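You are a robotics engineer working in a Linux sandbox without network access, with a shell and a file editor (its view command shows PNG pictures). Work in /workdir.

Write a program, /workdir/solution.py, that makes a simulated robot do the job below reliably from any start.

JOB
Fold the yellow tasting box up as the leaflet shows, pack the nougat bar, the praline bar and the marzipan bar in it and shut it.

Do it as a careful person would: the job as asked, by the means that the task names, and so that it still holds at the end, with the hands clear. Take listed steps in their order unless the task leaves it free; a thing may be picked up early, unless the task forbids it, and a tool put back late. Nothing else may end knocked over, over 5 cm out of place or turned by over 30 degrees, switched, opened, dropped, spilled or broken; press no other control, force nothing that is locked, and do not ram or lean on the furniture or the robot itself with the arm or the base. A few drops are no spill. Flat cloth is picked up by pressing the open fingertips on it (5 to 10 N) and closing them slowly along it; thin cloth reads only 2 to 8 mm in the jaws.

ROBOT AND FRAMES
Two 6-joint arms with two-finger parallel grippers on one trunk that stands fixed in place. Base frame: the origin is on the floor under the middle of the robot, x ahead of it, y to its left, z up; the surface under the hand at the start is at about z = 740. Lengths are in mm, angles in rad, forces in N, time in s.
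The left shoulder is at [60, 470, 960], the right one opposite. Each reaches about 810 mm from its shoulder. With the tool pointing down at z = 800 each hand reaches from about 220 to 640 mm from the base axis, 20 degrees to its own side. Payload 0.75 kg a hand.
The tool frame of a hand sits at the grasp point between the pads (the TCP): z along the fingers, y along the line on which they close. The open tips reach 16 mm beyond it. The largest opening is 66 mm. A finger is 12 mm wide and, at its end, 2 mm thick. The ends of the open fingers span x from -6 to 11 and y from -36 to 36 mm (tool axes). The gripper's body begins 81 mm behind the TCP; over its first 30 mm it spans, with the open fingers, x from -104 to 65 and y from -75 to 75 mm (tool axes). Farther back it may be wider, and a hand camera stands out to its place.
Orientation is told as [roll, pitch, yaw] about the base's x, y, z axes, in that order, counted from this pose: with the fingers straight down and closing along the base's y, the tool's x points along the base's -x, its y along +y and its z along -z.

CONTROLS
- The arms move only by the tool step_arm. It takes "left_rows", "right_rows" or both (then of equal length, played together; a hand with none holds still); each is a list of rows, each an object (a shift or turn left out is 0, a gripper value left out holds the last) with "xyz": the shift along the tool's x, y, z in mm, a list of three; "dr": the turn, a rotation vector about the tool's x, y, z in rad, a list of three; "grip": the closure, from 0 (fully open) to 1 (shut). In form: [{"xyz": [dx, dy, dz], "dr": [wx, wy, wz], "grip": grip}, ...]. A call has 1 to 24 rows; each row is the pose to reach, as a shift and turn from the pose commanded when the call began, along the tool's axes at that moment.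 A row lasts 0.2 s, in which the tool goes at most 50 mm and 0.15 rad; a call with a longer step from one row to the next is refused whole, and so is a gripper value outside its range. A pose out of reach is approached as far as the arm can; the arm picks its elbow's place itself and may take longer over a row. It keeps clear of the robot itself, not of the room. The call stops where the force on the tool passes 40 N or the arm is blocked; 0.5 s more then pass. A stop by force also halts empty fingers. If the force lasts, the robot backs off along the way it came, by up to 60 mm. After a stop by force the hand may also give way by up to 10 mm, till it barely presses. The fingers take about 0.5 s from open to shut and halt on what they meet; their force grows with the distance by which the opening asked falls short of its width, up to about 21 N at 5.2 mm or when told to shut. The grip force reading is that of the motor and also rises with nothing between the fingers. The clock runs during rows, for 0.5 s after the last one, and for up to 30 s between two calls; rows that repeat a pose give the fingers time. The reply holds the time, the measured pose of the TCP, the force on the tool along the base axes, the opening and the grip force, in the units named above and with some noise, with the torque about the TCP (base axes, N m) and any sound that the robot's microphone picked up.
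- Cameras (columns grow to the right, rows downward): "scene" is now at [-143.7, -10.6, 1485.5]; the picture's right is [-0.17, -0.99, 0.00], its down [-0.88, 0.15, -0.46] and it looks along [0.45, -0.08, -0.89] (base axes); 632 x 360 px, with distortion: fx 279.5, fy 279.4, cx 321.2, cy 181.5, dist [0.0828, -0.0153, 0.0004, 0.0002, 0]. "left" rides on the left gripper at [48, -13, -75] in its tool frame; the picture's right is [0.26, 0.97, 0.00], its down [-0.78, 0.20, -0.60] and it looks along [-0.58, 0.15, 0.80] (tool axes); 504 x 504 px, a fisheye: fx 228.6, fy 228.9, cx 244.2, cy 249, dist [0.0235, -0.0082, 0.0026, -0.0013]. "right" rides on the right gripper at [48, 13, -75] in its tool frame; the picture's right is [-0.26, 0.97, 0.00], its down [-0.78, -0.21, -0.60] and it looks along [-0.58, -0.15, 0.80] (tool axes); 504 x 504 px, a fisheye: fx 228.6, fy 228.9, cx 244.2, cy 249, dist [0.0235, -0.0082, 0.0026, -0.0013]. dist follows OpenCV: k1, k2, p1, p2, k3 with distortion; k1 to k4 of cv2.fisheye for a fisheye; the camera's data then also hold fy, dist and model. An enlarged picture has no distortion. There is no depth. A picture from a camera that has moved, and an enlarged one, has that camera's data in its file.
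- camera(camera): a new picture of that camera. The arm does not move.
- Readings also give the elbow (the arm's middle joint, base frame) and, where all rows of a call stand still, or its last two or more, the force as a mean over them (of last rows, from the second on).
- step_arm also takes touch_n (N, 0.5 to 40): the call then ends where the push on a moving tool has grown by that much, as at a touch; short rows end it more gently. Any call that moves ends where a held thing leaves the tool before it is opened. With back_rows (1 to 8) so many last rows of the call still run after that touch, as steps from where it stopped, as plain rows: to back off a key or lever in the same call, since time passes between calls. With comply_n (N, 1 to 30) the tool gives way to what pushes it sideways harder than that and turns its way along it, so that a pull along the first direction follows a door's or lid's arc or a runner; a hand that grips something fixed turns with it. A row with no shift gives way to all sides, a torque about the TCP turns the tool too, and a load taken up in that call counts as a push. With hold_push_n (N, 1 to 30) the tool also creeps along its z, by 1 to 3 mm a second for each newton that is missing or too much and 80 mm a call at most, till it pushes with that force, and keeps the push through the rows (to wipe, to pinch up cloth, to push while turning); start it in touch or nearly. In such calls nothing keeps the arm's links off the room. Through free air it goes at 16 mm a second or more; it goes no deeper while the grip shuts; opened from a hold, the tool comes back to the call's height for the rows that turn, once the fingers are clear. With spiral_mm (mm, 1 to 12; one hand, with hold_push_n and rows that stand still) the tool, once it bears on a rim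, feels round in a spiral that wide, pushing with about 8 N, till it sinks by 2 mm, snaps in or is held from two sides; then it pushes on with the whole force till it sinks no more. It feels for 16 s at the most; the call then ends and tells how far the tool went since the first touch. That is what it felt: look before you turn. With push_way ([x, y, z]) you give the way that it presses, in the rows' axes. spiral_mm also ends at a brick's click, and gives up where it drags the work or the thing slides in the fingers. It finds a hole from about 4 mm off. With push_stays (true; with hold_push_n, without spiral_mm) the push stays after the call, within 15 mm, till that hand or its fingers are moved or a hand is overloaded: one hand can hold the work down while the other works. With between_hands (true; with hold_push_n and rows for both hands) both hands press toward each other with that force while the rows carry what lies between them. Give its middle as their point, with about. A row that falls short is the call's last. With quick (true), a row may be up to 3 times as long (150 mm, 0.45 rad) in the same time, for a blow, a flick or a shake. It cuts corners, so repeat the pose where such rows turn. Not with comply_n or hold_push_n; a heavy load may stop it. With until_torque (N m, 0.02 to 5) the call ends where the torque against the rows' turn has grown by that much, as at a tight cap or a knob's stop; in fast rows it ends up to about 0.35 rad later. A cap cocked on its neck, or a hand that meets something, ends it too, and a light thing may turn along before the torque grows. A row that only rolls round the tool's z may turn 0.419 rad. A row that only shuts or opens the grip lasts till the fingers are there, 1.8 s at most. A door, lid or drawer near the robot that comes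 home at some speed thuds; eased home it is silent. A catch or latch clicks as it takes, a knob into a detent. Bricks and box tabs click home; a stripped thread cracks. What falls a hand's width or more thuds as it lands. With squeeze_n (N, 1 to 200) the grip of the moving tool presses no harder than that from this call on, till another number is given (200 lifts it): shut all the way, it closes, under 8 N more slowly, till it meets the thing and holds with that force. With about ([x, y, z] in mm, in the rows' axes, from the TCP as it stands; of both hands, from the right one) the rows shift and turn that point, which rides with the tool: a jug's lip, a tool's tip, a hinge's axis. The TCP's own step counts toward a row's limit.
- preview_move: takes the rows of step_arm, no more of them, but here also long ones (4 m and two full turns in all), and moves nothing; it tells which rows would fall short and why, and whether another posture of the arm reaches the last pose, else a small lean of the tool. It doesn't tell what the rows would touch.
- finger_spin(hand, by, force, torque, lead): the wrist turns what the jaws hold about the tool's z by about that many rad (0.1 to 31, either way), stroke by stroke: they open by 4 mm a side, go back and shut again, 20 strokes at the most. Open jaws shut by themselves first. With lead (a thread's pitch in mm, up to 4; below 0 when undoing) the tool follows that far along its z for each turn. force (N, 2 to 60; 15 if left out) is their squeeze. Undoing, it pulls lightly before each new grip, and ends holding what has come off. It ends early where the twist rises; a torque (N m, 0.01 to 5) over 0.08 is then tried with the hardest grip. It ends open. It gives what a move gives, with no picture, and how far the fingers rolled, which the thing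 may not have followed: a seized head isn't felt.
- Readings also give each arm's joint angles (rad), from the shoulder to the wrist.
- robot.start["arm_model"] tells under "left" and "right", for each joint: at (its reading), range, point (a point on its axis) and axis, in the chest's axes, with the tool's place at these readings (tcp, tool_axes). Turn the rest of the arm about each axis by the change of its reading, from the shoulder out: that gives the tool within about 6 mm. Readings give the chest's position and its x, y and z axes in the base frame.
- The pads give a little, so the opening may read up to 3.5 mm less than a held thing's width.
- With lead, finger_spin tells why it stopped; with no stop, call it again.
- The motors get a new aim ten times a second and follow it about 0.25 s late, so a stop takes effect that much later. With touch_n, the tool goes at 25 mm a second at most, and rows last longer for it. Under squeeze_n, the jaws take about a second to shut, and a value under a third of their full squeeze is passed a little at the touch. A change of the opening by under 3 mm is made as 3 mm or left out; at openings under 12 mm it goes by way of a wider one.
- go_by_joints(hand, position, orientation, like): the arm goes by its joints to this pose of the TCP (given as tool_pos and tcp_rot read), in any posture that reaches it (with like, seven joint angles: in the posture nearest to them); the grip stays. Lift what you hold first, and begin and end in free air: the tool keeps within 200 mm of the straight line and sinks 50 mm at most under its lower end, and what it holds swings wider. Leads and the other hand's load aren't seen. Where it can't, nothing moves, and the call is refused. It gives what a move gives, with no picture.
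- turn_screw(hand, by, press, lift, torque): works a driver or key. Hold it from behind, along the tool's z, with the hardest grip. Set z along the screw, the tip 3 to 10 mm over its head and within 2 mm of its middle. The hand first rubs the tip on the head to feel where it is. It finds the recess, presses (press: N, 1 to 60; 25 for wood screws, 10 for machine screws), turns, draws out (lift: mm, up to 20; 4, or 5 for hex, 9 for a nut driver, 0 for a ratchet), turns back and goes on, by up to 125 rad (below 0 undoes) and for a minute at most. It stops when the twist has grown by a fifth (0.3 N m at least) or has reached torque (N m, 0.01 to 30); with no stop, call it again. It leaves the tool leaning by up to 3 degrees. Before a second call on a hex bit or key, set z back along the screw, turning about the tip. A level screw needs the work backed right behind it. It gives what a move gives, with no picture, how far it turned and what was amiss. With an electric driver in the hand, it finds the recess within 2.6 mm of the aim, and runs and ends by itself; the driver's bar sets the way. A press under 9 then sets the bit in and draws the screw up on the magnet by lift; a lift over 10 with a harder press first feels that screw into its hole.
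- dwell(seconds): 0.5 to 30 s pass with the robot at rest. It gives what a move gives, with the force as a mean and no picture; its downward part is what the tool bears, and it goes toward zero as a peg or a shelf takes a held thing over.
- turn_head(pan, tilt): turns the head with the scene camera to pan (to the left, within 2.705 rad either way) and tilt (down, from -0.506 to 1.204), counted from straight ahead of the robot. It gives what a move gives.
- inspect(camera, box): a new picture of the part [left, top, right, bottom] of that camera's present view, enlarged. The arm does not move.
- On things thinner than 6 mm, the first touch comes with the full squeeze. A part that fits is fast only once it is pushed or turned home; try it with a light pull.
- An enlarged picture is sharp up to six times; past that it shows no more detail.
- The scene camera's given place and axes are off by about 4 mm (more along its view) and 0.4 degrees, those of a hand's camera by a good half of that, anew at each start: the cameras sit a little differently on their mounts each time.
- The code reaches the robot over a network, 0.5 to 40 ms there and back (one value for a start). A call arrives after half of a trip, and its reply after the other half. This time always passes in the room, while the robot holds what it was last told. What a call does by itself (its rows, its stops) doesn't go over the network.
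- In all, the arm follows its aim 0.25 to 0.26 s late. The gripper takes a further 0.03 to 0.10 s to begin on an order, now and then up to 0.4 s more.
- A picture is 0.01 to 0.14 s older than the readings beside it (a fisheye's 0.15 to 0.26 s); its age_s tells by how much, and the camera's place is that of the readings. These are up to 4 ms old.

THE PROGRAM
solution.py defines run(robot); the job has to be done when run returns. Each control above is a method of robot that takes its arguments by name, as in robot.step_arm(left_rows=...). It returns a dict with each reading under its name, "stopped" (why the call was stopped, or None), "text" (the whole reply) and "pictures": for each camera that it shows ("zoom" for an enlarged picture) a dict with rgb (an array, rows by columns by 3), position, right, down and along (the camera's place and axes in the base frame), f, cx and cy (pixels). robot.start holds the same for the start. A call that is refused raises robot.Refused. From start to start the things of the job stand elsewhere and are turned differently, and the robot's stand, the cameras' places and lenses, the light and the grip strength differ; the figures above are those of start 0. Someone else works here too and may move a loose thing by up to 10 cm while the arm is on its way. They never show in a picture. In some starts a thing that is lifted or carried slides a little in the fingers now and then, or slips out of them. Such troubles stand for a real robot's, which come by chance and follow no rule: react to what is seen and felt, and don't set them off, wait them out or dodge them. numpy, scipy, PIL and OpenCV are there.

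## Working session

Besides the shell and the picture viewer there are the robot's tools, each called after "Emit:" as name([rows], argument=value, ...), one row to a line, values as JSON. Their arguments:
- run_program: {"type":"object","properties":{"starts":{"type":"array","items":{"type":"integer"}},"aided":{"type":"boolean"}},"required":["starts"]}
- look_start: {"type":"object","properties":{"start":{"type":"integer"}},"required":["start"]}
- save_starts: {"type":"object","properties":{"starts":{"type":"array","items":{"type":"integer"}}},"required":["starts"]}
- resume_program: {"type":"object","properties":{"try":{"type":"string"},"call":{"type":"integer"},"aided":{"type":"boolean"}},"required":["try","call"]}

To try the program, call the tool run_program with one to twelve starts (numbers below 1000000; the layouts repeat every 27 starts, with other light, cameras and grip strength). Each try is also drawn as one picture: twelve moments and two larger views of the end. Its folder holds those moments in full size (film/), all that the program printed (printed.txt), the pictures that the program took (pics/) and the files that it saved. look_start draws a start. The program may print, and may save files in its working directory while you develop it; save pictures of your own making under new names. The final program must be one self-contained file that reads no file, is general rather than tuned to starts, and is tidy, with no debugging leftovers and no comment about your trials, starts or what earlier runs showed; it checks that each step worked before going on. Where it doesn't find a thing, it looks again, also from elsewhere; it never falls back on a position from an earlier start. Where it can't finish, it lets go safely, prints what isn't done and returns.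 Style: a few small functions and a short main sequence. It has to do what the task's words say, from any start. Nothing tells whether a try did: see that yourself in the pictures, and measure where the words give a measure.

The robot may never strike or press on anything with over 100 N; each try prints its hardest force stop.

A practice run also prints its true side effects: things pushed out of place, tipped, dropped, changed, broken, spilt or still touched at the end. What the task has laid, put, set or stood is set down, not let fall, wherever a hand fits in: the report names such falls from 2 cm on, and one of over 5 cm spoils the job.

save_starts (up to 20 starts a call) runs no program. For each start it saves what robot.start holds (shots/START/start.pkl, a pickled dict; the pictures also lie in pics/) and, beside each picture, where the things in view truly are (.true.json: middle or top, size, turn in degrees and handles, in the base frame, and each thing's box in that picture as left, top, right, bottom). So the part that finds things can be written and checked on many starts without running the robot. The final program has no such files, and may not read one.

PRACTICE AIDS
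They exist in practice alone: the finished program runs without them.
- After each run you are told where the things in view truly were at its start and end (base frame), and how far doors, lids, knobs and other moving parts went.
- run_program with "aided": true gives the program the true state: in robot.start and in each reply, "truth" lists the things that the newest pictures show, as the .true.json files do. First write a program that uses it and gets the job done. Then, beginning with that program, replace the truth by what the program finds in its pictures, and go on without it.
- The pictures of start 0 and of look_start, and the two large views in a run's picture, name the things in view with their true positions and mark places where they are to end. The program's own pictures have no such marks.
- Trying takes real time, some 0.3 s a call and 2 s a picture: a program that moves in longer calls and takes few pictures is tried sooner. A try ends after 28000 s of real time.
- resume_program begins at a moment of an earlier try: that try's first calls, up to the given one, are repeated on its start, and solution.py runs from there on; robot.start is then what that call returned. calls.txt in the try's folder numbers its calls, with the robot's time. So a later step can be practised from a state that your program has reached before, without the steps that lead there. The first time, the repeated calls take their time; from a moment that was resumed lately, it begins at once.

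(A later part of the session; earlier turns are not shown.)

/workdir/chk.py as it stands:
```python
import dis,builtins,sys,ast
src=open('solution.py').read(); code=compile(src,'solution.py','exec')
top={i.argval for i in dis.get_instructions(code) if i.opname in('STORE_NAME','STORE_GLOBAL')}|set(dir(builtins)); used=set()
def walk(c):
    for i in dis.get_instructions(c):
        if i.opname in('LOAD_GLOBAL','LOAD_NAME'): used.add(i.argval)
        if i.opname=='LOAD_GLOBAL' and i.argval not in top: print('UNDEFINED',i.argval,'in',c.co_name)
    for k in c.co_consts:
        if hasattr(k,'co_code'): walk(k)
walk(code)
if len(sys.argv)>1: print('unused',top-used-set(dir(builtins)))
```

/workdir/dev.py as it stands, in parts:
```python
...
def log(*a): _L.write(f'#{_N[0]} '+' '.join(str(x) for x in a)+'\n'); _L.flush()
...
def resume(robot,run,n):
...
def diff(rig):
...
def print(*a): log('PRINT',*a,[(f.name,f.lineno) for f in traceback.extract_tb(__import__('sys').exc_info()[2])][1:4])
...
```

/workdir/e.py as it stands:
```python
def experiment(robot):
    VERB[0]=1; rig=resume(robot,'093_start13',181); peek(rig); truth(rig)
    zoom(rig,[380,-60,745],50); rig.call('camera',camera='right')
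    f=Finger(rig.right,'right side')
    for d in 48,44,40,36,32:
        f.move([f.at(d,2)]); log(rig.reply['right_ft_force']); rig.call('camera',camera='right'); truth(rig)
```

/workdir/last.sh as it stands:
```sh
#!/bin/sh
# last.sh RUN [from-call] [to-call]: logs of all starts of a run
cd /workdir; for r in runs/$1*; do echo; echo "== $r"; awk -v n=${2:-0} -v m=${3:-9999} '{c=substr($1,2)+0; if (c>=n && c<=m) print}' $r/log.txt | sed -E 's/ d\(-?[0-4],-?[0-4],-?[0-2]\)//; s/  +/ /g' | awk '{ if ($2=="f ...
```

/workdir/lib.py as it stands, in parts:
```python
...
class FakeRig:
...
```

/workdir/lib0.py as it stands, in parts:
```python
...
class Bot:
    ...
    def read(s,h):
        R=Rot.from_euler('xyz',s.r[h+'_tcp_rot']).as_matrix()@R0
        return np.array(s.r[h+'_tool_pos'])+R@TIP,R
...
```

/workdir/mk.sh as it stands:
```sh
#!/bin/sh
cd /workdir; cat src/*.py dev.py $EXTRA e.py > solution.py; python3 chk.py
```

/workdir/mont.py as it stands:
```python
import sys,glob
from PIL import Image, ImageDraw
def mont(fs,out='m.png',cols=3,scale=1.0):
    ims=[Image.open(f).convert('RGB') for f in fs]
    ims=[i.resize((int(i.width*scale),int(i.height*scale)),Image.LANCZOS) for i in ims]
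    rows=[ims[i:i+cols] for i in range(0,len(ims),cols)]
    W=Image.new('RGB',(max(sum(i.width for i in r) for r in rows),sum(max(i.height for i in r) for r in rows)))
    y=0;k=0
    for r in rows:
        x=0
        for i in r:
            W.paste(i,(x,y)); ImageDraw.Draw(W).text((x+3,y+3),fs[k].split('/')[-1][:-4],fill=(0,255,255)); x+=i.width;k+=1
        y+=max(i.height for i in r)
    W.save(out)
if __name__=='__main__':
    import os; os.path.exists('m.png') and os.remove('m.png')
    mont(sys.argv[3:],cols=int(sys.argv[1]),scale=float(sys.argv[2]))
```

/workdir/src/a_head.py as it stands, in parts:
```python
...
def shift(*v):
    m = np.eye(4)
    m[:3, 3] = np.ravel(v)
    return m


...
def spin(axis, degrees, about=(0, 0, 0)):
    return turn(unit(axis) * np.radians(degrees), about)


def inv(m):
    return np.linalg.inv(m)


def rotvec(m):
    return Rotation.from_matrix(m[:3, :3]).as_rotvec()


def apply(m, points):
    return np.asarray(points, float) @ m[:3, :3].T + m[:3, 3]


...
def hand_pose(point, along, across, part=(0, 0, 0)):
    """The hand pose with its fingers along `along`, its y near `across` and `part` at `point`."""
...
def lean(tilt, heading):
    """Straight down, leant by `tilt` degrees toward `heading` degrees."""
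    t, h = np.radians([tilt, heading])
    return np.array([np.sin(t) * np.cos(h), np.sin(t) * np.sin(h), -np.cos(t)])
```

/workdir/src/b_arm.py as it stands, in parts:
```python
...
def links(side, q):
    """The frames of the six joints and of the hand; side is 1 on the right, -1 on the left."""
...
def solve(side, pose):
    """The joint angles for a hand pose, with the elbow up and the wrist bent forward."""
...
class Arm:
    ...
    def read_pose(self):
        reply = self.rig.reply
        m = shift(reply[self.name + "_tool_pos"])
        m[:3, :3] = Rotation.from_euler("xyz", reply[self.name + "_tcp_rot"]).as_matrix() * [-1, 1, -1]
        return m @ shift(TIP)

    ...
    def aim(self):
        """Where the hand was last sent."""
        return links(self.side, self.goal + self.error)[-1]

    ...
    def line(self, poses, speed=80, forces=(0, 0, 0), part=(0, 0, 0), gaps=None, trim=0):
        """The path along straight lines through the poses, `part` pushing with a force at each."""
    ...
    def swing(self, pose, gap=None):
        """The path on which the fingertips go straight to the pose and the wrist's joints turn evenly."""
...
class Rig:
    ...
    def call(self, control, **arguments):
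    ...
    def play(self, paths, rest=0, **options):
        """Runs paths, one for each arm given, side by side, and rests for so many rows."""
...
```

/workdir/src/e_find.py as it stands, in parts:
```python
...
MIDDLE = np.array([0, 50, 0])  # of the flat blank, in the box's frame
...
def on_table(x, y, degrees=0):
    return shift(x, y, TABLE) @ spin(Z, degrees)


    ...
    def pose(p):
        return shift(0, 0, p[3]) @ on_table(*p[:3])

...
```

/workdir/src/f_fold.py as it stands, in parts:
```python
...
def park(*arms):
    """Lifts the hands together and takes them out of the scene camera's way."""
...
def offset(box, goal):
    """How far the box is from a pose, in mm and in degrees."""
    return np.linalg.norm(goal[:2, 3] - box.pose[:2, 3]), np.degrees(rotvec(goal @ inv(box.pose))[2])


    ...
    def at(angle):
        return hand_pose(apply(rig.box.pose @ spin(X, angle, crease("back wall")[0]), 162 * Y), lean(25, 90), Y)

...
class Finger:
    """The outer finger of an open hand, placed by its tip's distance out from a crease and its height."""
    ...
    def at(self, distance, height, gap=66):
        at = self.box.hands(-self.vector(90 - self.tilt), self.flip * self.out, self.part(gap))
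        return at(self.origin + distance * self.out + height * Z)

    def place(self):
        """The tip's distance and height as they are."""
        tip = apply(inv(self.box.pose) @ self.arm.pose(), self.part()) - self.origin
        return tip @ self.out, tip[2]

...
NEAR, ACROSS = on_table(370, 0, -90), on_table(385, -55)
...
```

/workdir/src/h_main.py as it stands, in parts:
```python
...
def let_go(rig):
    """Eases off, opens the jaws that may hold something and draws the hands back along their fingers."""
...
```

```bash
cd /workdir; cat > e_sh.py <<'E'
def shove2(rig, goal, N=11, ff=2.5, across=Y, tilt=23, gap=0, squeeze=None):
    box, arms = rig.box, (rig.left, rig.right)
    step = apply(goal, MIDDLE) - apply(box.pose, MIDDLE)
    angle = offset(box, goal)[1]
    ways = [shift(t*step) @ box.pose @ spin(Z, t*angle, MIDDLE) for t in np.linspace(0, 1, 4)]
    spots = np.mgrid[-65:66:13, -85:196:20, 2:3].reshape(3, -1).T
    points, tracks = np.array([apply(way, spots) for way in ways]), {}
    for arm in arms:
        stretch = np.linalg.norm(points[..., :2] - [280, -550 * arm.side], axis=2)
        best = (stretch + 3 * np.maximum(abs(points[..., 0] - 395) - 80, 0)).max(0).argmin()
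        tracks[arm] = [hand_pose(point, lean(tilt, 90 * arm.side), across if across is Y else -across*arm.side) for point in points[:, best]]
    rig.play({arm: arm.swing(shift(0, 0, 40) @ tracks[arm][0], gap) for arm in arms},rest=1)
    rig.play({arm: arm.line([poses[0], poses[0]], forces=[0 * Z, -N * Z]) for arm, poses in tracks.items()})
    P=[arm.pose()[:3,3] for arm in arms]
    paths={}
    for arm, poses in tracks.items():
        steps=np.diff(np.array(poses)[:,:3,3],axis=0)
        paths[arm]=[arm.line([p], forces=ff*s/(np.linalg.norm(s)+2)-N*Z)[-1] for p,s in zip(poses[1:],steps)]
    rig.play(paths)
    Q=[arm.pose()[:3,3] for arm in arms]; F=[int(np.linalg.norm(rig.reply[a.name+'_ft_force'])) for a in arms]
    lag=[(a.pose()-a.aim())[:2,3].round().astype(int).tolist() for a in arms]
    rig.play({arm: arm.line([arm.aim(), shift(40 * Z) @ arm.aim()], 120) for arm in arms})
    B=tpose(rig)
    log('  slip',[(q-apply(B@inv(box.pose),p))[:2].round().astype(int).tolist() for p,q in zip(P,Q)],'lag',lag,'F',F,'miss',(apply(B,MIDDLE)-apply(goal,MIDDLE))[:2].round(),round(np.degrees(rotvec(B@inv(goal))[2])))
    box.pose=box.pose@inv(rig.tp)@B; rig.tp=B
def tpose(rig):
    rig.call('camera',camera='scene'); T=rig.truth; T=T['things'] if isinstance(T,dict) else T
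    t=[t for t in T if t['name']=='yellow tasting box'][0]; return rig.off@on_table(*t['centre'][:2],t['yaw'])
def experiment(robot):
    rig=resume(robot,'093_start12',79); rig.off=np.eye(4); rig.off=rig.box.pose@inv(tpose(rig)); rig.tp=rig.box.pose
    for k in dict(),dict(N=17),dict(N=17,ff=4),dict(N=6),dict(tilt=12),dict(across=X),dict(across=X,N=17,ff=4),dict(gap=14):
        log(k)
        for dx,a in (-20,0),(20,0),(0,20),(0,-20):
            try: shove2(rig,shift(dx,0,0)@rig.box.pose@spin(Z,a,MIDDLE),**k)
            except Trouble as e:
                log('  T',str(e)[:90]); let_go(rig); park(*rig.arms); rig.tp=rig.box.pose=tpose(rig)
E
cp e_sh.py e.py; ./mk.sh
```

```text
(no output)
```

Emit:
resume_program(try="093_start12", call=79, aided=true)

```text
start 12: the program ran to its end; ended at 275 s after 170 calls; force stops 1, the hardest at 40 N; side effects: none; picture: runs/095_start12/film.png
truly, at the start (base frame, mm): yellow tasting box middle [445.0, 135.0, 741.0], turned 147.0 degrees; nougat bar middle [435.0, -317.0, 750.0], turned -154.0 degrees; yellow tasting box inside top [444.0, 134.0, 743.0], turned 147.0 degrees; praline bar middle [574.0, -256.0, 750.0], turned 165.0 degrees; marzipan bar middle [468.0, 396.0, 750.0], turned 25.0 degrees; yellow tasting box lid flap middle [321.0, -54.0, 741.0], turned to 0.0 degrees (shut 90.0, open 0.0); yellow tasting box right side middle [361.0, 190.0, 741.0], turned to 0.0 degrees (shut 90.0, open 0.0); yellow tasting box right front ear middle [405.0, 258.0, 741.0], turned to 0.0 degrees (shut 90.0, open 0.0); yellow tasting box left lid wing middle [434.0, -46.0, 741.0], turned to 0.0 degrees (shut 90.0, open 0.0); yellow tasting box right back ear middle [318.0, 123.0,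 741.0], turned to 0.0 degrees (shut 90.0, open 0.0); yellow tasting box lid middle [360.0, 5.0, 741.0], turned to -0.0 degrees (shut 90.0, open 0.0); yellow tasting box front wall middle [489.0, 203.0, 741.0], turned to -0.0 degrees (shut 90.0, open 0.0); yellow tasting box back wall middle [401.0, 68.0, 741.0], turned to -0.0 degrees (shut 90.0, open 0.0); yellow tasting box wall top middle [500.0, 221.0, 741.0], turned to -0.0 degrees (shut 90.0, open 0.0); yellow tasting box inner wall middle [512.0, 239.0, 741.0], turned to 0.0 degrees (shut 90.0, open 0.0); yellow tasting box right lid wing middle [283.0, 53.0, 741.0], turned to 0.0 degrees (shut 90.0, open 0.0)
truly, at the end (base frame, mm): yellow tasting box middle [493.0, 7.0, 742.0], turned -142.0 degrees; nougat bar middle [435.0, -317.0, 750.0], turned -154.0 degrees; yellow tasting box inside top [494.0, 5.0, 743.0], turned -142.0 degrees; praline bar middle [574.0, -256.0, 750.0], turned 165.0 degrees; marzipan bar middle [468.0, 396.0, 750.0], turned 25.0 degrees; yellow tasting box right back ear middle [464.0, -117.0, 742.0], turned to 0.3 degrees (shut 90.0, open 0.0); yellow tasting box left front ear middle [522.0, 132.0, 742.0], turned to 0.1 degrees (shut 90.0, open 0.0); yellow tasting box right side middle [415.0, -55.0, 742.0], turned to 0.0 degrees (shut 90.0, open 0.0); yellow tasting box front wall middle [444.0, 70.0, 742.0], turned to -0.0 degrees (shut 90.0, open 0.0); yellow tasting box wall top middle [430.0, 87.0, 742.0], turned to 0.5 degrees (shut 90.0, open 0.0); yellow tasting box inner wall middle [417.0, 104.0, 742.0], turned to 0.1 degrees (shut 90.0, open 0.0); yellow tasting box back wall middle [543.0, -56.0, 742.0], turned to 0.0 degrees (shut 90.0, open 0.0); yellow tasting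 box left side middle [572.0, 69.0, 742.0], turned to 0.4 degrees (shut 90.0, open 0.0); yellow tasting box right lid wing middle [520.0, -173.0, 742.0], turned to 0.2 degrees (shut 90.0, open 0.0); yellow tasting box lid middle [589.0, -115.0, 742.0], turned to -0.1 degrees (shut 90.0, open 0.0); yellow tasting box right front ear middle [365.0, 9.0, 742.0], turned to 0.2 degrees (shut 90.0, open 0.0)
truly, parts that move: yellow tasting box lid flap turns from 90 (shut) to 0 (open) degrees: 0 at the start, 0 to 0.1 on the way, 0.1 at the end; yellow tasting box right side turns from 90 (shut) to 0 (open) degrees: 0 at the start, 0 to 0.2 on the way, 0 at the end; yellow tasting box right front ear turns from 90 (shut) to 0 (open) degrees: 0 at the start, 0 to 0.2 on the way, 0.2 at the end; yellow tasting box left lid wing turns from 90 (shut) to 0 (open) degrees: 0 at the start, 0 to 0.1 on the way, 0.1 at the end; yellow tasting box right back ear turns from 90 (shut) to 0 (open) degrees: 0 at the start, 0 to 0.3 on the way, 0.3 at the end; yellow tasting box lid turns from 90 (shut) to 0 (open) degrees: -0 at the start, -0.1 to 0.3 on the way, -0.1 at the end; yellow tasting box front wall turns from 90 (shut) to 0 (open) degrees: -0 at the start, -0.2 to 0.1 on the way, -0 at the end; yellow tasting box back wall turns from 90 (shut) to 0 (open) degrees: -0 at the start, -0.1 to 0.1 on the way, 0 at the end
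```

```bash
cd /workdir; cut -d' ' -f2- runs/095*/log.txt | sed 's/, /,/g; s/\. */ /g; s/  */ /g' | cut -c1-200
```

```text
{}
 slip [[-1,0],[0,-1]] lag [[-1,2],[2,-3]] F [12,14] miss [2 0 ] 0
 slip [[1,2],[0,-1]] lag [[1,2],[2,-4]] F [26,25] miss [ 1 -1 ] 0
 slip [[-9,-2],[1,-2]] lag [[3,4],[1,-6]] F [20,27] miss [ 6 -5 ] -6
 slip [[16,12],[-2,2]] lag [[5,10],[-3,-1]] F [7,12] miss [-4 1 ] 3
{'N': 17}
 slip [[-2,2],[-1,-1]] lag [[-2,3],[-2,-5]] F [15,18] miss [ 1 -3 ] -1
 slip [[-2,2],[-3,0]] lag [[-1,3],[-6,-1]] F [27,33] miss [-1 -1 ] 0
 T a move fell short: stopped in row 3 (left hand): the force on the tool passed its limit at
 slip [[4,6],[-5,-1]] lag [[-5,2],[-3,-3]] F [29,17] miss [-1 0 ] 4
{'N': 17,'ff': 4}
 slip [[-3,3],[-2,-1]] lag [[-6,2],[-5,-5]] F [15,20] miss [-2 -2 ] 0
 slip [[-1,2],[0,-2]] lag [[4,5],[2,-7]] F [30,31] miss [ 4 -2 ] -1
 slip [[-18,-4],[-1,-3]] lag [[-2,0],[3,-10]] F [27,32] miss [11 -6 ] -4
 slip [[8,9],[-6,1]] lag [[5,10],[-8,0]] F [31,18] miss [-3 1 ] 1
{'N': 6}
 slip [[-1,-1],[-3,-1]] lag [[-3,0],[0,-3]] F [10,13] miss [ 1 -0 ] 1
 slip [[0,0],[2,-3]] lag [[3,1],[3,-4]] F [18,19] miss [3 1 ] 0
 slip [[-34,-20],[2,-2]] lag [[-1,-3],[5,-4]] F [16,22] miss [15 -1 ] -9
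 slip [[7,6],[-12,5]] lag [[4,5],[-3,2]] F [19,13] miss [4 1 ] 3
{'tilt': 12}
 slip [[-1,1],[-2,-1]] lag [[-1,1],[0,-3]] F [13,17] miss [ 1 -0 ] 1
 slip [[0,0],[1,-2]] lag [[1,3],[3,-3]] F [23,26] miss [3 1 ] 0
 slip [[-37,-15],[3,-2]] lag [[-3,-3],[4,-6]] F [10,22] miss [14 -8 ] -10
 slip [[9,6],[-8,4]] lag [[1,5],[-3,3]] F [24,16] miss [0 1 ] 4
{'across': array([1 ,0 ,0 ])}
 slip [[-3,2],[-1,0]] lag [[0,2],[1,-5]] F [15,17] miss [ 3 -2 ] 0
 slip [[-2,2],[0,1]] lag [[2,1],[0,-2]] F [27,26] miss [-1 -2 ] -1
 slip [[-16,-5],[5,-4]] lag [[-1,-2],[6,-9]] F [14,24] miss [ 6 -7 ] -5
 slip [[9,2],[-10,2]] lag [[4,6],[-4,2]] F [27,8] miss [3 4 ] 3
{'across': array([1 ,0 ,0 ]),'N': 17,'ff': 4}
 slip [[-2,1],[-1,-3]] lag [[-4,2],[-4,-2]] F [19,20] miss [-3 2 ] -1
 slip [[-1,3],[-4,0]] lag [[3,3],[2,-3]] F [30,32] miss [ 6 -2 ] 1
 slip [[-25,1],[7,-5]] lag [[-8,-4],[6,-13]] F [18,32] miss [ 6 -11 ] -5
 slip [[10,3],[-8,-1]] lag [[5,13],[-10,6]] F [34,18] miss [-3 7 ] 1
{'gap': 14}
 slip [[-5,2],[-2,0]] lag [[2,3],[1,-3]] F [17,17] miss [ 3 -1 ] -1
 slip [[1,0],[-1,0]] lag [[2,1],[2,0]] F [28,29] miss [-0 2 ] 1
 slip [[-16,-5],[7,-6]] lag [[1,-2],[6,-7]] F [17,27] miss [ 5 -5 ] -6
 slip [[9,8],[-8,4]] lag [[3,8],[-1,-2]] F [31,15] miss [ 4 -0 ] 4
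```

```bash
cd /workdir; python3 - <<'E'
s=open('e_sh.py').read()
s=s.replace("gap=0, squeeze=None):","gap=0, twist=0, wide=0, back=0):")
s=s.replace("np.linspace(0, 1, 4)]","np.linspace(0, 1, 3+int(abs(angle)/6))]")
s=s.replace("    points, tracks =","    if wide: spots=np.r_[spots,[(x,y,2) for x in (-100,100) for y in range(-85,90,17)],[(x,y,2) for x in (-90,90) for y in (140,160,180)]]\n    points, tracks =")
s=s.replace("for point in points[:, best]]","for point in points[:, best]]\n        tracks[arm]=[spin(Z,twist*a,p[:3,3])@p for p,a in zip(tracks[arm],np.linspace(-angle/2,angle/2,len(ways)))]")
s=s.replace("paths[arm]=[arm.line([p], forces=ff*s/(np.linalg.norm(s)+2)-N*Z)[-1] for p,s in zip(poses[1:],steps)]",
 "paths[arm]=[arm.line([p], forces=ff*s/(np.linalg.norm(s)+2)-(N+back*(solve(arm.side,p)[1]<solve(arm.side,o)[1]))*Z)[-1] for o,p,s in zip(poses,poses[1:],steps)]")
s=s[:s.index("    for k in dict()")]+'''    for k in dict(),dict(wide=1),dict(twist=1),dict(wide=1,twist=1),dict(wide=1,back=8),dict(wide=1,back=12,N=7):
        log(k)
        for a in 20,0,-55,0,6,0:
            try: shove2(rig,NEAR@spin(Z,a,MIDDLE),**k)
            except Trouble as e:
                log('  T',str(e)[:90]); let_go(rig); park(*rig.arms); rig.tp=rig.box.pose=tpose(rig)
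'''
s=s.replace("log('  slip',","log(round(angle),").replace(",'lag',lag,'F',F,",",max(F),")
open('e_sh.py','w').write(s)
E
cp e_sh.py e.py; ./mk.sh
```

```text
(no output)
```

Emit:
resume_program(try="093_start12", call=79, aided=true)

```text
start 12: the program ran to its end; ended at 315 s after 190 calls; force stops 1, the hardest at 48 N; side effects: none; picture: runs/096_start12/film.png
truly, at the start (base frame, mm): yellow tasting box middle [445.0, 135.0, 741.0], turned 147.0 degrees; nougat bar middle [435.0, -317.0, 750.0], turned -154.0 degrees; yellow tasting box inside top [444.0, 134.0, 743.0], turned 147.0 degrees; praline bar middle [574.0, -256.0, 750.0], turned 165.0 degrees; marzipan bar middle [468.0, 396.0, 750.0], turned 25.0 degrees; yellow tasting box lid flap middle [321.0, -54.0, 741.0], turned to 0.0 degrees (shut 90.0, open 0.0); yellow tasting box right side middle [361.0, 190.0, 741.0], turned to 0.0 degrees (shut 90.0, open 0.0); yellow tasting box right front ear middle [405.0, 258.0, 741.0], turned to 0.0 degrees (shut 90.0, open 0.0); yellow tasting box left lid wing middle [434.0, -46.0, 741.0], turned to 0.0 degrees (shut 90.0, open 0.0); yellow tasting box right back ear middle [318.0, 123.0, 741.0], turned to 0.0 degrees (shut 90.0, open 0.0); yellow tasting box lid middle [360.0, 5.0, 741.0], turned to -0.0 degrees (shut 90.0, open 0.0); yellow tasting box front wall middle [489.0, 203.0, 741.0], turned to -0.0 degrees (shut 90.0, open 0.0); yellow tasting box back wall middle [401.0, 68.0, 741.0], turned to -0.0 degrees (shut 90.0, open 0.0); yellow tasting box wall top middle [500.0, 221.0, 741.0], turned to -0.0 degrees (shut 90.0, open 0.0); yellow tasting box inner wall middle [512.0, 239.0, 741.0], turned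 to 0.0 degrees (shut 90.0, open 0.0); yellow tasting box right lid wing middle [283.0, 53.0, 741.0], turned to 0.0 degrees (shut 90.0, open 0.0)
truly, at the end (base frame, mm): yellow tasting box middle [383.0, 5.0, 742.0], turned -90.0 degrees; nougat bar middle [435.0, -317.0, 750.0], turned -154.0 degrees; yellow tasting box inside top [385.0, 5.0, 743.0], turned -90.0 degrees; praline bar middle [574.0, -256.0, 750.0], turned 165.0 degrees; marzipan bar middle [468.0, 396.0, 750.0], turned 25.0 degrees; yellow tasting box right front ear middle [303.0, -96.0, 742.0], turned to 0.0 degrees (shut 90.0, open 0.0); yellow tasting box left side middle [383.0, 105.0, 742.0], turned to -0.0 degrees (shut 90.0, open 0.0); yellow tasting box left front ear middle [302.0, 104.0, 742.0], turned to 0.5 degrees (shut 90.0, open 0.0); yellow tasting box right side middle [384.0, -95.0, 742.0], turned to -0.0 degrees (shut 90.0, open 0.0); yellow tasting box front wall middle [303.0, 4.0, 742.0], turned to 0.0 degrees (shut 90.0, open 0.0); yellow tasting box left back ear middle [462.0, 105.0, 742.0], turned to 0.4 degrees (shut 90.0, open 0.0); yellow tasting box wall top middle [281.0, 4.0, 742.0], turned to 0.4 degrees (shut 90.0, open 0.0); yellow tasting box inner wall middle [260.0, 4.0, 742.0], turned to -0.0 degrees (shut 90.0, open 0.0); yellow tasting box right back ear middle [464.0, -94.0, 742.0], turned to 0.1 degrees (shut 90.0, open 0.0); yellow tasting box back wall middle [464.0, 5.0, 742.0], turned to -0.0 degrees (shut 90.0, open 0.0); yellow tasting box left lid wing middle [541.0, 96.0, 742.0], turned to 0.1 degrees (shut 90.0, open 0.0)
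truly, parts that move: yellow tasting box lid flap turns from 90 (shut) to 0 (open) degrees: 0 at the start, 0 to 0 on the way, 0 at the end; yellow tasting box right side turns from 90 (shut) to 0 (open) degrees: 0 at the start, -0.1 to 0.2 on the way, -0 at the end; yellow tasting box right front ear turns from 90 (shut) to 0 (open) degrees: 0 at the start, 0 to 0.4 on the way, 0 at the end; yellow tasting box left lid wing turns from 90 (shut) to 0 (open) degrees: 0 at the start, 0 to 0.1 on the way, 0.1 at the end; yellow tasting box right back ear turns from 90 (shut) to 0 (open) degrees: 0 at the start, -0.1 to 0.4 on the way, 0.1 at the end; yellow tasting box lid turns from 90 (shut) to 0 (open) degrees: -0 at the start, -0.1 to 0.1 on the way, 0 at the end; yellow tasting box front wall turns from 90 (shut) to 0 (open) degrees: -0 at the start, -0.1 to 0.1 on the way, 0 at the end; yellow tasting box back wall turns from 90 (shut) to 0 (open) degrees: -0 at the start, -0 to 0.1 on the way, -0 at the end
```

```bash
cd /workdir; cut -d' ' -f2- runs/096*/log.txt | sed 's/, /,/g; s/\. */ /g; s/  */ /g' | cut -c1-200
```

```text
{}
31 [[-37,-1],[1,-2]] 29 miss [18 -5 ] -18
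-2 [[-1,1],[-1,0]] 14 miss [ 1 -0 ] 0
-55 [[29,9],[-11,6]] 27 miss [-4 -0 ] 12
43 [[-34,-15],[5,-3]] 28 miss [16 -4 ] -16
22 [[-35,-18],[-1,-1]] 27 miss [16 -4 ] -15
9 [[-7,-2],[-1,-3]] 13 miss [ 3 -0 ] 0
{'wide': 1}
20 [[-8,-2],[6,-6]] 25 miss [ 1 -2 ] -3
-17 [[2,2],[-6,3]] 26 miss [2 2 ] 3
-58 [[18,2],[-13,10]] 28 miss [-2 0 ] 7
48 [[-26,-15],[7,-4]] 26 miss [6 0 ] -7
13 [[-7,-4],[0,-3]] 24 miss [ 5 -0 ] 0
-6 [[-1,1],[-2,1]] 12 miss [ 3 -0 ] -1
{'twist': 1}
21 [[-5,-1],[7,-7]] 27 miss [-1 -1 ] -2
-18 [[0,1],[-14,3]] 26 miss [8 3 ] 5
-60 [[26,4],[-15,6]] 32 miss [2 5 ] 12
43 [[-30,-17],[2,0]] 29 miss [13 -0 ] -9
15 [[-15,-2],[-1,-3]] 22 miss [ 9 -7 ] -4
-2 [[-1,9],[-4,5]] 12 miss [ 2 -6 ] 0
{'wide': 1,'twist': 1}
20 [[-6,-4],[2,-1]] 25 miss [ 2 -1 ] -1
-19 [[0,2],[-9,0]] 24 miss [3 3 ] 1
-56 [[10,1],[-10,3]] 32 miss [1 3 ] 3
52 [[-13,-2],[5,-2]] 30 miss [ 1 -5 ] -2
8 [[-2,-2],[1,-1]] 23 miss [ 1 -0 ] 0
-6 [[0,1],[-3,1]] 22 miss [ 1 -1 ] 0
{'wide': 1,'back': 8}
20 [[-4,0],[9,-8]] 25 miss [-3 1 ] -3
-17 [[2,2],[-21,9]] 25 miss [4 4 ] 5
-60 [[23,5],[-9,9]] 28 miss [-1 -3 ] 9
46 [[-12,-5],[14,-6]] 27 miss [-1 0 ] -6
12 [[-18,-9],[4,-5]] 23 miss [ 6 -2 ] -3
-3 [[0,1],[-2,-1]] 17 miss [ 0 -1 ] 0
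{'wide': 1,'back': 12,'N': 7}
20 [[-5,-1],[8,-5]] 19 miss [0 4 ] -2
-18 [[3,2],[-4,0]] 20 miss [ 2 -4 ] 1
 T a move fell short: stopped in row 11 (left hand): the force on the tool passed its limit a
34 [[-26,-17],[12,-6]] 23 miss [11 3 ] -8
14 [[-5,3],[1,-4]] 15 miss [ 0 -3 ] -1
-5 [[-2,-1],[0,-1]] 19 miss [3 1 ] 0
```

```bash
cd /workdir; W=900 ./last.sh 093_start4 245 300; python3 - <<'E'
from lib import *
for run,a in ('093_start4',263),('093_start8',324):
  for n in range(a,a+4):
    r=FakeRig(run,n); x=r.right
    print(n,'true',apply(x.pose(),33.5*Y)-740*Z,'read',apply(x.read_pose(),33.5*Y)-740*Z,'cmd',apply(x.command,33.5*Y)-740*Z,'rail',apply(x.command,[0,75,-110])-740*Z,'box',r.box.pose[:2,3],(x.error*1e3).round())
E
cat e_prev.py | head -30
```

```text
== runs/093_start4
 | survey 0.01 378,9,-88 RBE=83
#245 MARK after 3 fold_ears t 367.8 real 486
#245 slide | look l [0,1,-1] 0.02 378,9,-88 | survey 0.02 418,-3,-89
#256 raise_front | look l [1,0,1] 0.03 418,-3,-89 | look r [2,1,-2] 0.02 418,-3,-89 (83,4)/(84,5)
#266 TXT right hand out of reach, approached as far as the arm can: row 4 (row 4: the arm would meet the robot's body; short by 1.0 mm and 0.052 rad) (72,2)/(56,2)
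#267 TXT right hand out of reach, approached as far as the arm can: row 1 (row 1: the arm would meet the robot's body; short by 17.0 mm and 0.035 rad)
#267 PRINT raise_front: a move fell short: out of reach [('raise_front', 1047), ('slide_under', 949), ('settle', 263)]
#273 TXT right hand out of reach, approached as far as the arm can: row 1 (row 1: the arm would meet the robot's body; short by 23.0 mm and 0.017 rad) | survey 0.02 419,-14,-86
#277 raise_front | look l [0,0,-1] 0.02 419,-14,-86 | look r [1,0,1] 0.02 419,-15,-86 (84,4)/(84,5)
#287 TXT right hand out of reach, approached as far as the arm can: row 3 (row 3: the arm would meet the robot's body; short by 11.0 mm and 0.035 rad)
#287 PRINT raise_front: a move fell short: out of reach [('raise_front', 1047), ('slide_under', 948), ('_fmove', 1620)] | survey 0.02 421,-12,-86 LS=73
#297 slide | look l [0,0,-1] 0.03 421,-12,-86
263 true [268.6   7.8   8.1] read [264.5  14.1   8.4] cmd [266.7  17.6  12.1] rail [193.2  10.3 103.6] box [413.8  -0.9] [-11.   8. -16.   6.  43.  20.]
264 true [268.6   7.9   8.1] read [264.5  14.2   8.4] cmd [266.7  17.6  12.1] rail [193.2  10.3 103.6] box [413.8  -0.9] [-11.   8. -16.   6.  43.  20.]
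265 true [269.   10.8   3.4] read [264.7  17.1   3.7] cmd [266.7  17.6  12.1] rail [193.2  10.3 103.6] box [413.8  -0.9] [-11.   8. -16.   6.  43.  20.]
266 true [280.7  12.    1.8] read [273.8  18.5   1.5] cmd [264.2  22.2   8.1] rail [189.7  16.2  98.8] box [413.8  -0.9] [-11.   8. -16.   6.  43.  20.]
324 true [262.5  14.2   8.1] read [259.1  28.3  10.7] cmd [261.6  29.7  14.5] rail [186.7  27.3 105.1] box [414.6  -1.9] [ -15.    0.    6.   17.   26. -113.]
325 true [262.7  13.6   6.9] read [259.3  27.8   9.5] cmd [261.6  29.7  14.5] rail [186.7  27.3 105.1] box [414.6  -1.9] [ -15.    0.    6.   17.   26. -113.]
326 true [267.6   9.8   3.3] read [264.3  24.    5.7] cmd [261.6  29.7  14.5] rail [186.7  27.3 105.1] box [414.6  -1.9] [ -15.    0.    6.   17.   26. -113.]
327 true [282.5  11.    1.1] read [277.   26.3   3.7] cmd [269.3  28.6  12.4] rail [193.8  28.7 102.4] box [414.6  -1.9] [ -15.    0.    6.   17.   26. -113.]
def experiment(robot):
    rig=Rig(robot); P=pickle.load(open('/workdir/poses.pkl','rb')); park(*rig.arms)
    def clear(m,g):
        A=_boxes(66*(1-g)); p=apply(m,(A[:,None,0]+_G*(A[:,None,1]-A[:,None,0])).reshape(-1,3)); return np.hypot(np.maximum(p[:,0]-130,0),np.maximum(p[:,2]-760,0)).min()
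    by={}
    for n,a,m,g in P: by.setdefault((n,a),[]).append((clear(m,g),len(by.get((n,a),[])),m,g))
    for (n,a),v in by.items():
        v.sort(key=lambda t:t[:2]); arm=getattr(rig,n)
        if v[0][0]>130: continue
        for c,_,m,g in v[0],v[4]:
            o=[]
            for dx in 0,10,20,35:
                ms=[shift(TIP)@inv(arm.command)@k@shift(-TIP) for k in (shift(40,0,60)@m,shift(-dx,0,0)@m)]
                r=robot.preview_move(**{n+'_rows':[dict(xyz=k[:3,3].tolist(),dr=rotvec(k).tolist(),grip=g) for k in ms]})['text']
                o.append(re.findall(r'([\d.]+) mm',r)[:1])
            log(n,a,round(c),m[:3,3],m[:3,2],o,r[:150] if a=='raise_front' else '')
```

```bash
cd /workdir; cat > t22.py <<'E'
from lib import *
import re
for run in sys.argv[1:]:
  for d in sorted(glob.glob(f'runs/{run}*')):
    T=open(d+'/log.txt').read(); name=d[5:]
    m=re.search(r'#(\d+) raise_front\n(.*?)survey',T,re.S)
    if not m: continue
    n=int(m[1]); k=re.search(r'#(\d+)  look r \S+ \S+ (\d+)',m[2]); o=[]
    for c in n,int(k[1]):
        r=FakeRig(name,c); x=r.right; f=Finger(x,'front wall',46,12); p=f.at(66,2)
        rd=links(1,solve(1,p)-x.error)[-1]; o.append(round((apply(rd,[0,75,-110])-apply(p,[0,75,-110]))[0]))
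    print(name,'read-true',o,'box believed',r.box.pose[0,3].round(),'true',k[2],re.findall(r'f (\S+) aim (\S+)',m[2])[:2])
E
python3 t22.py 090 091 093
```

```text
090_start0 read-true [-6, -6] box believed 433.0 true 430 [('(80,1)', '(72,2)'), ('(0,25)', '(-2,28)')]
090_start1 read-true [-12, -13] box believed 437.0 true 435 [('(76,1)', '(72,2)'), ('(-0,26)', '(-2,28)')]
090_start2 read-true [6, 4] box believed 453.0 true 453 [('(73,1)', '(72,2)'), ('(-2,27)', '(-2,28)')]
090_start3 read-true [-2, -3] box believed 433.0 true 433 [('(74,-1)', '(72,2)'), ('(-2,24)', '(-2,28)')]
090_start5 read-true [-1, -2] box believed 432.0 true 432 [('(73,1)', '(72,2)'), ('(-1,24)', '(-2,28)')]
090_start6 read-true [3, 2] box believed 435.0 true 436 [('(77,-1)', '(72,2)'), ('(-2,24)', '(-2,28)')]
091_start0 read-true [-7, -4] box believed 426.0 true 426 [('(85,1)', '(84,5)'), ('(67,-0)', '(66,2)')]
091_start10 read-true [-1, 1] box believed 424.0 true 428 [('(85,4)', '(84,5)'), ('(68,1)', '(66,2)')]
091_start4 read-true [-6, -6] box believed 424.0 true 430 [('(86,5)', '(84,5)'), ('(68,0)', '(66,2)')]
091_start8 read-true [-9, -5] box believed 424.0 true 430 [('(84,4)', '(84,5)'), ('(66,2)', '(66,2)')]
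091_start9 read-true [-2, -1] box believed 422.0 true 426 [('(86,1)', '(84,5)'), ('(68,-1)', '(66,2)')]
093_start4 read-true [-6, -8] box believed 414.0 true 418 [('(83,4)', '(84,5)'), ('(72,2)', '(56,2)')]
093_start7 read-true [5, 7] box believed 415.0 true 415 [('(86,4)', '(84,5)'), ('(60,1)', '(56,2)')]
093_start8 read-true [-11, -7] box believed 415.0 true 419 [('(86,3)', '(84,5)'), ('(71,1)', '(56,2)')]
```

```bash
cd /workdir; awk '/^def raise_front/,/^def face_front/' src_090/f_fold.py | head -24; python3 - <<'E'
from lib import *
import re
for run in '091_start8','093_start7':
  n=int(re.search(r'#(\d+) raise_front',open(f'runs/{run}/log.txt').read())[1])
  for c in range(n+8,n+19):
    r=FakeRig(run,c); f=Finger(r.right,'front wall',46,12); print(c-n,np.array(f.place()),(inv(r.box.pose)@r.left.pose())[:3,3],end=' | ')
  print()
E
```

```text
def raise_front(rig):
    """Gets under the front wall and bends it up."""
    hold(rig.left, -38, 22)
    drag(rig.left, max(FRONT_FREE, rig.box.pose[0, 3]))
    finger = Finger(rig.right, "front wall", 20, 12)
    finger.land(85)
    finger.slide_under(82, 72)
    finger.tilt = 33
    arc = ((8, 55), (16, 38), (35, 29), (55, 27), (75, 27), (97, 27))
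    finger.move([finger.behind(*step) for step in arc],
                [2.2 * finger.vector(a + 90) - np.cos(np.radians(a)) * finger.out for a, _ in arc])
    rig.call("dwell", seconds=1)
    finger.move([finger.at(20, 25), finger.at(62, 22)], speed=80)
    rig.box.angles.update({"front wall": 48, "wall top": 14})


def face_front(rig, name, most):
8 [88.1 10.4] [-84.4 -24.9  18.2] | 9 [90.1  6.7] [-86.1 -24.3  18.2] | 10 [90.   6.6] [-87.7 -24.8  39.8] | 11 [84.   4.5] [-87.3 -24.8  41.4] | 12 [65.5  1.9] [-87.3 -24.8  41.4] | 13 [65.4  1.5] [-87.3 -24.1  24.1] | 14 [65.4  1.4] [-87.2 -24.   23. ] | 15 [65.4  1.4] [-88.2 -24.   76.8] | 16 [65.4  1.4] [-39.   22.2  63.3] | 17 [67.3  1.4] [-35.1  17.6  59.3] | 18 [67.3  1.4] [-39.5  21.6   0.6] | 
8 [91.4  9.1] [-82.9 -25.9  44.2] | 9 [86.   3.6] [-82.9 -26.   44.8] | 10 [59.5  0.7] [-83.1 -25.6  45.2] | 11 [56.3  1.4] [-83.5 -24.9  45.3] | 12 [55.5  1.7] [-82.5 -24.   30.7] | 13 [54.6  1.7] [-82.1 -24.9  30.1] | 14 [54.5  1.7] [-82.6 -24.4  76.8] | 15 [54.5  1.7] [-38.9  22.4  64.1] | 16 [54.5  1.7] [-38.1  24.8   6. ] | 17 [54.5  1.7] [-41.2  24.3   5.2] | 18 [-6.7 26.9] [-41.6  24.4   5.1] | 
```

```bash
cd /workdir; W=600 ./last.sh 093_start11 0 56; ls shots; cat > t23.py <<'E'
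from lib import *
import re
seen={}
for d in sorted(glob.glob('runs/09[0-3]*')):
    m=re.search(r'bar nougat .*?\] (.*)',open(d+'/log.txt').read())
    if m: seen.setdefault(int(d.split('start')[1]),[tuple(map(int,b)) for b in re.findall(r'\((-?\d+),(-?\d+),\d+,(-?\d+)',m[1])])
for s,b in sorted(seen.items()):
    print(s,*[f'({x},{y}) d{np.hypot(x-60,abs(y)-470):.0f}' for x,y,a in b])
E
python3 t23.py
```

```text
== runs/093_start11
 | survey 0.03 459,37,4 d(-5,-4,0)
#20 MARK after 0 find_box t 20.6 real 23
#21 bar nougat [ 412. -251.] nou(412,-248,750,65) pra(643,-95,750,-19) mar(499,316,750,-76)
#22 put_aside nougat
#37 bar nougat [ 364. -360.] nou(365,-357,750,55) pra(643,-95,750,-19) mar(499,316,750,-76)
#39 put_aside praline
#45 PRINT put_aside: the right hand cannot reach there [('put_aside', 1280), ('pick', 1262), ('move', 248)]
#55 put_aside praline
0
1
10
11
12
13
2
3
4
5
6
7
8
9
0 (348,-268) d352 (462,-299) d437 (493,418) d436
1 (358,-293) d347 (468,-255) d461 (407,327) d375
2 (412,-315) d385 (576,-255) d559 (358,284) d351
3 (437,-302) d413 (579,-334) d537 (396,315) d370
4 (370,-277) d365 (570,-272) d547 (487,314) d455
5 (424,-410) d369 (564,-250) d550 (345,330) d318
6 (528,-225) d528 (471,-372) d423 (472,383) d421
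7 (546,-268) d526 (638,-196) d640 (323,-6) d533
8 (575,-227) d569 (377,-240) d392 (394,271) d389
9 (434,-333) d398 (618,-309) d581 (544,343) d500
10 (519,-245) d511 (359,-250) d371 (400,366) d356
11 (412,-248) d416 (643,-95) d693 (499,316) d465
12 (435,-317) d405 (574,-256) d557 (468,396) d415
13 (388,-400) d335 (542,-318) d505 (591,279) d564
```

```bash
cd /workdir; ls runs/093_start11/pics | head -20 | tr '\n' ' '; python3 mont.py 2 0.9 $(ls runs/093_start11/pics/*zoom.png | head -1) $(ls runs/093_start13/pics/*zoom.png | head -1)
```

```text
000_left.json 000_left.png 000_right.json 000_right.png 000_scene.json 000_scene.png 015_left.json 015_left.png 016_right.json 016_right.png 021_scene.json 021_scene.png 022_zoom.json 022_zoom.png 023_zoom.json 023_zoom.png 024_zoom.json 024_zoom.png 025_zoom.json 025_zoom.png 
```

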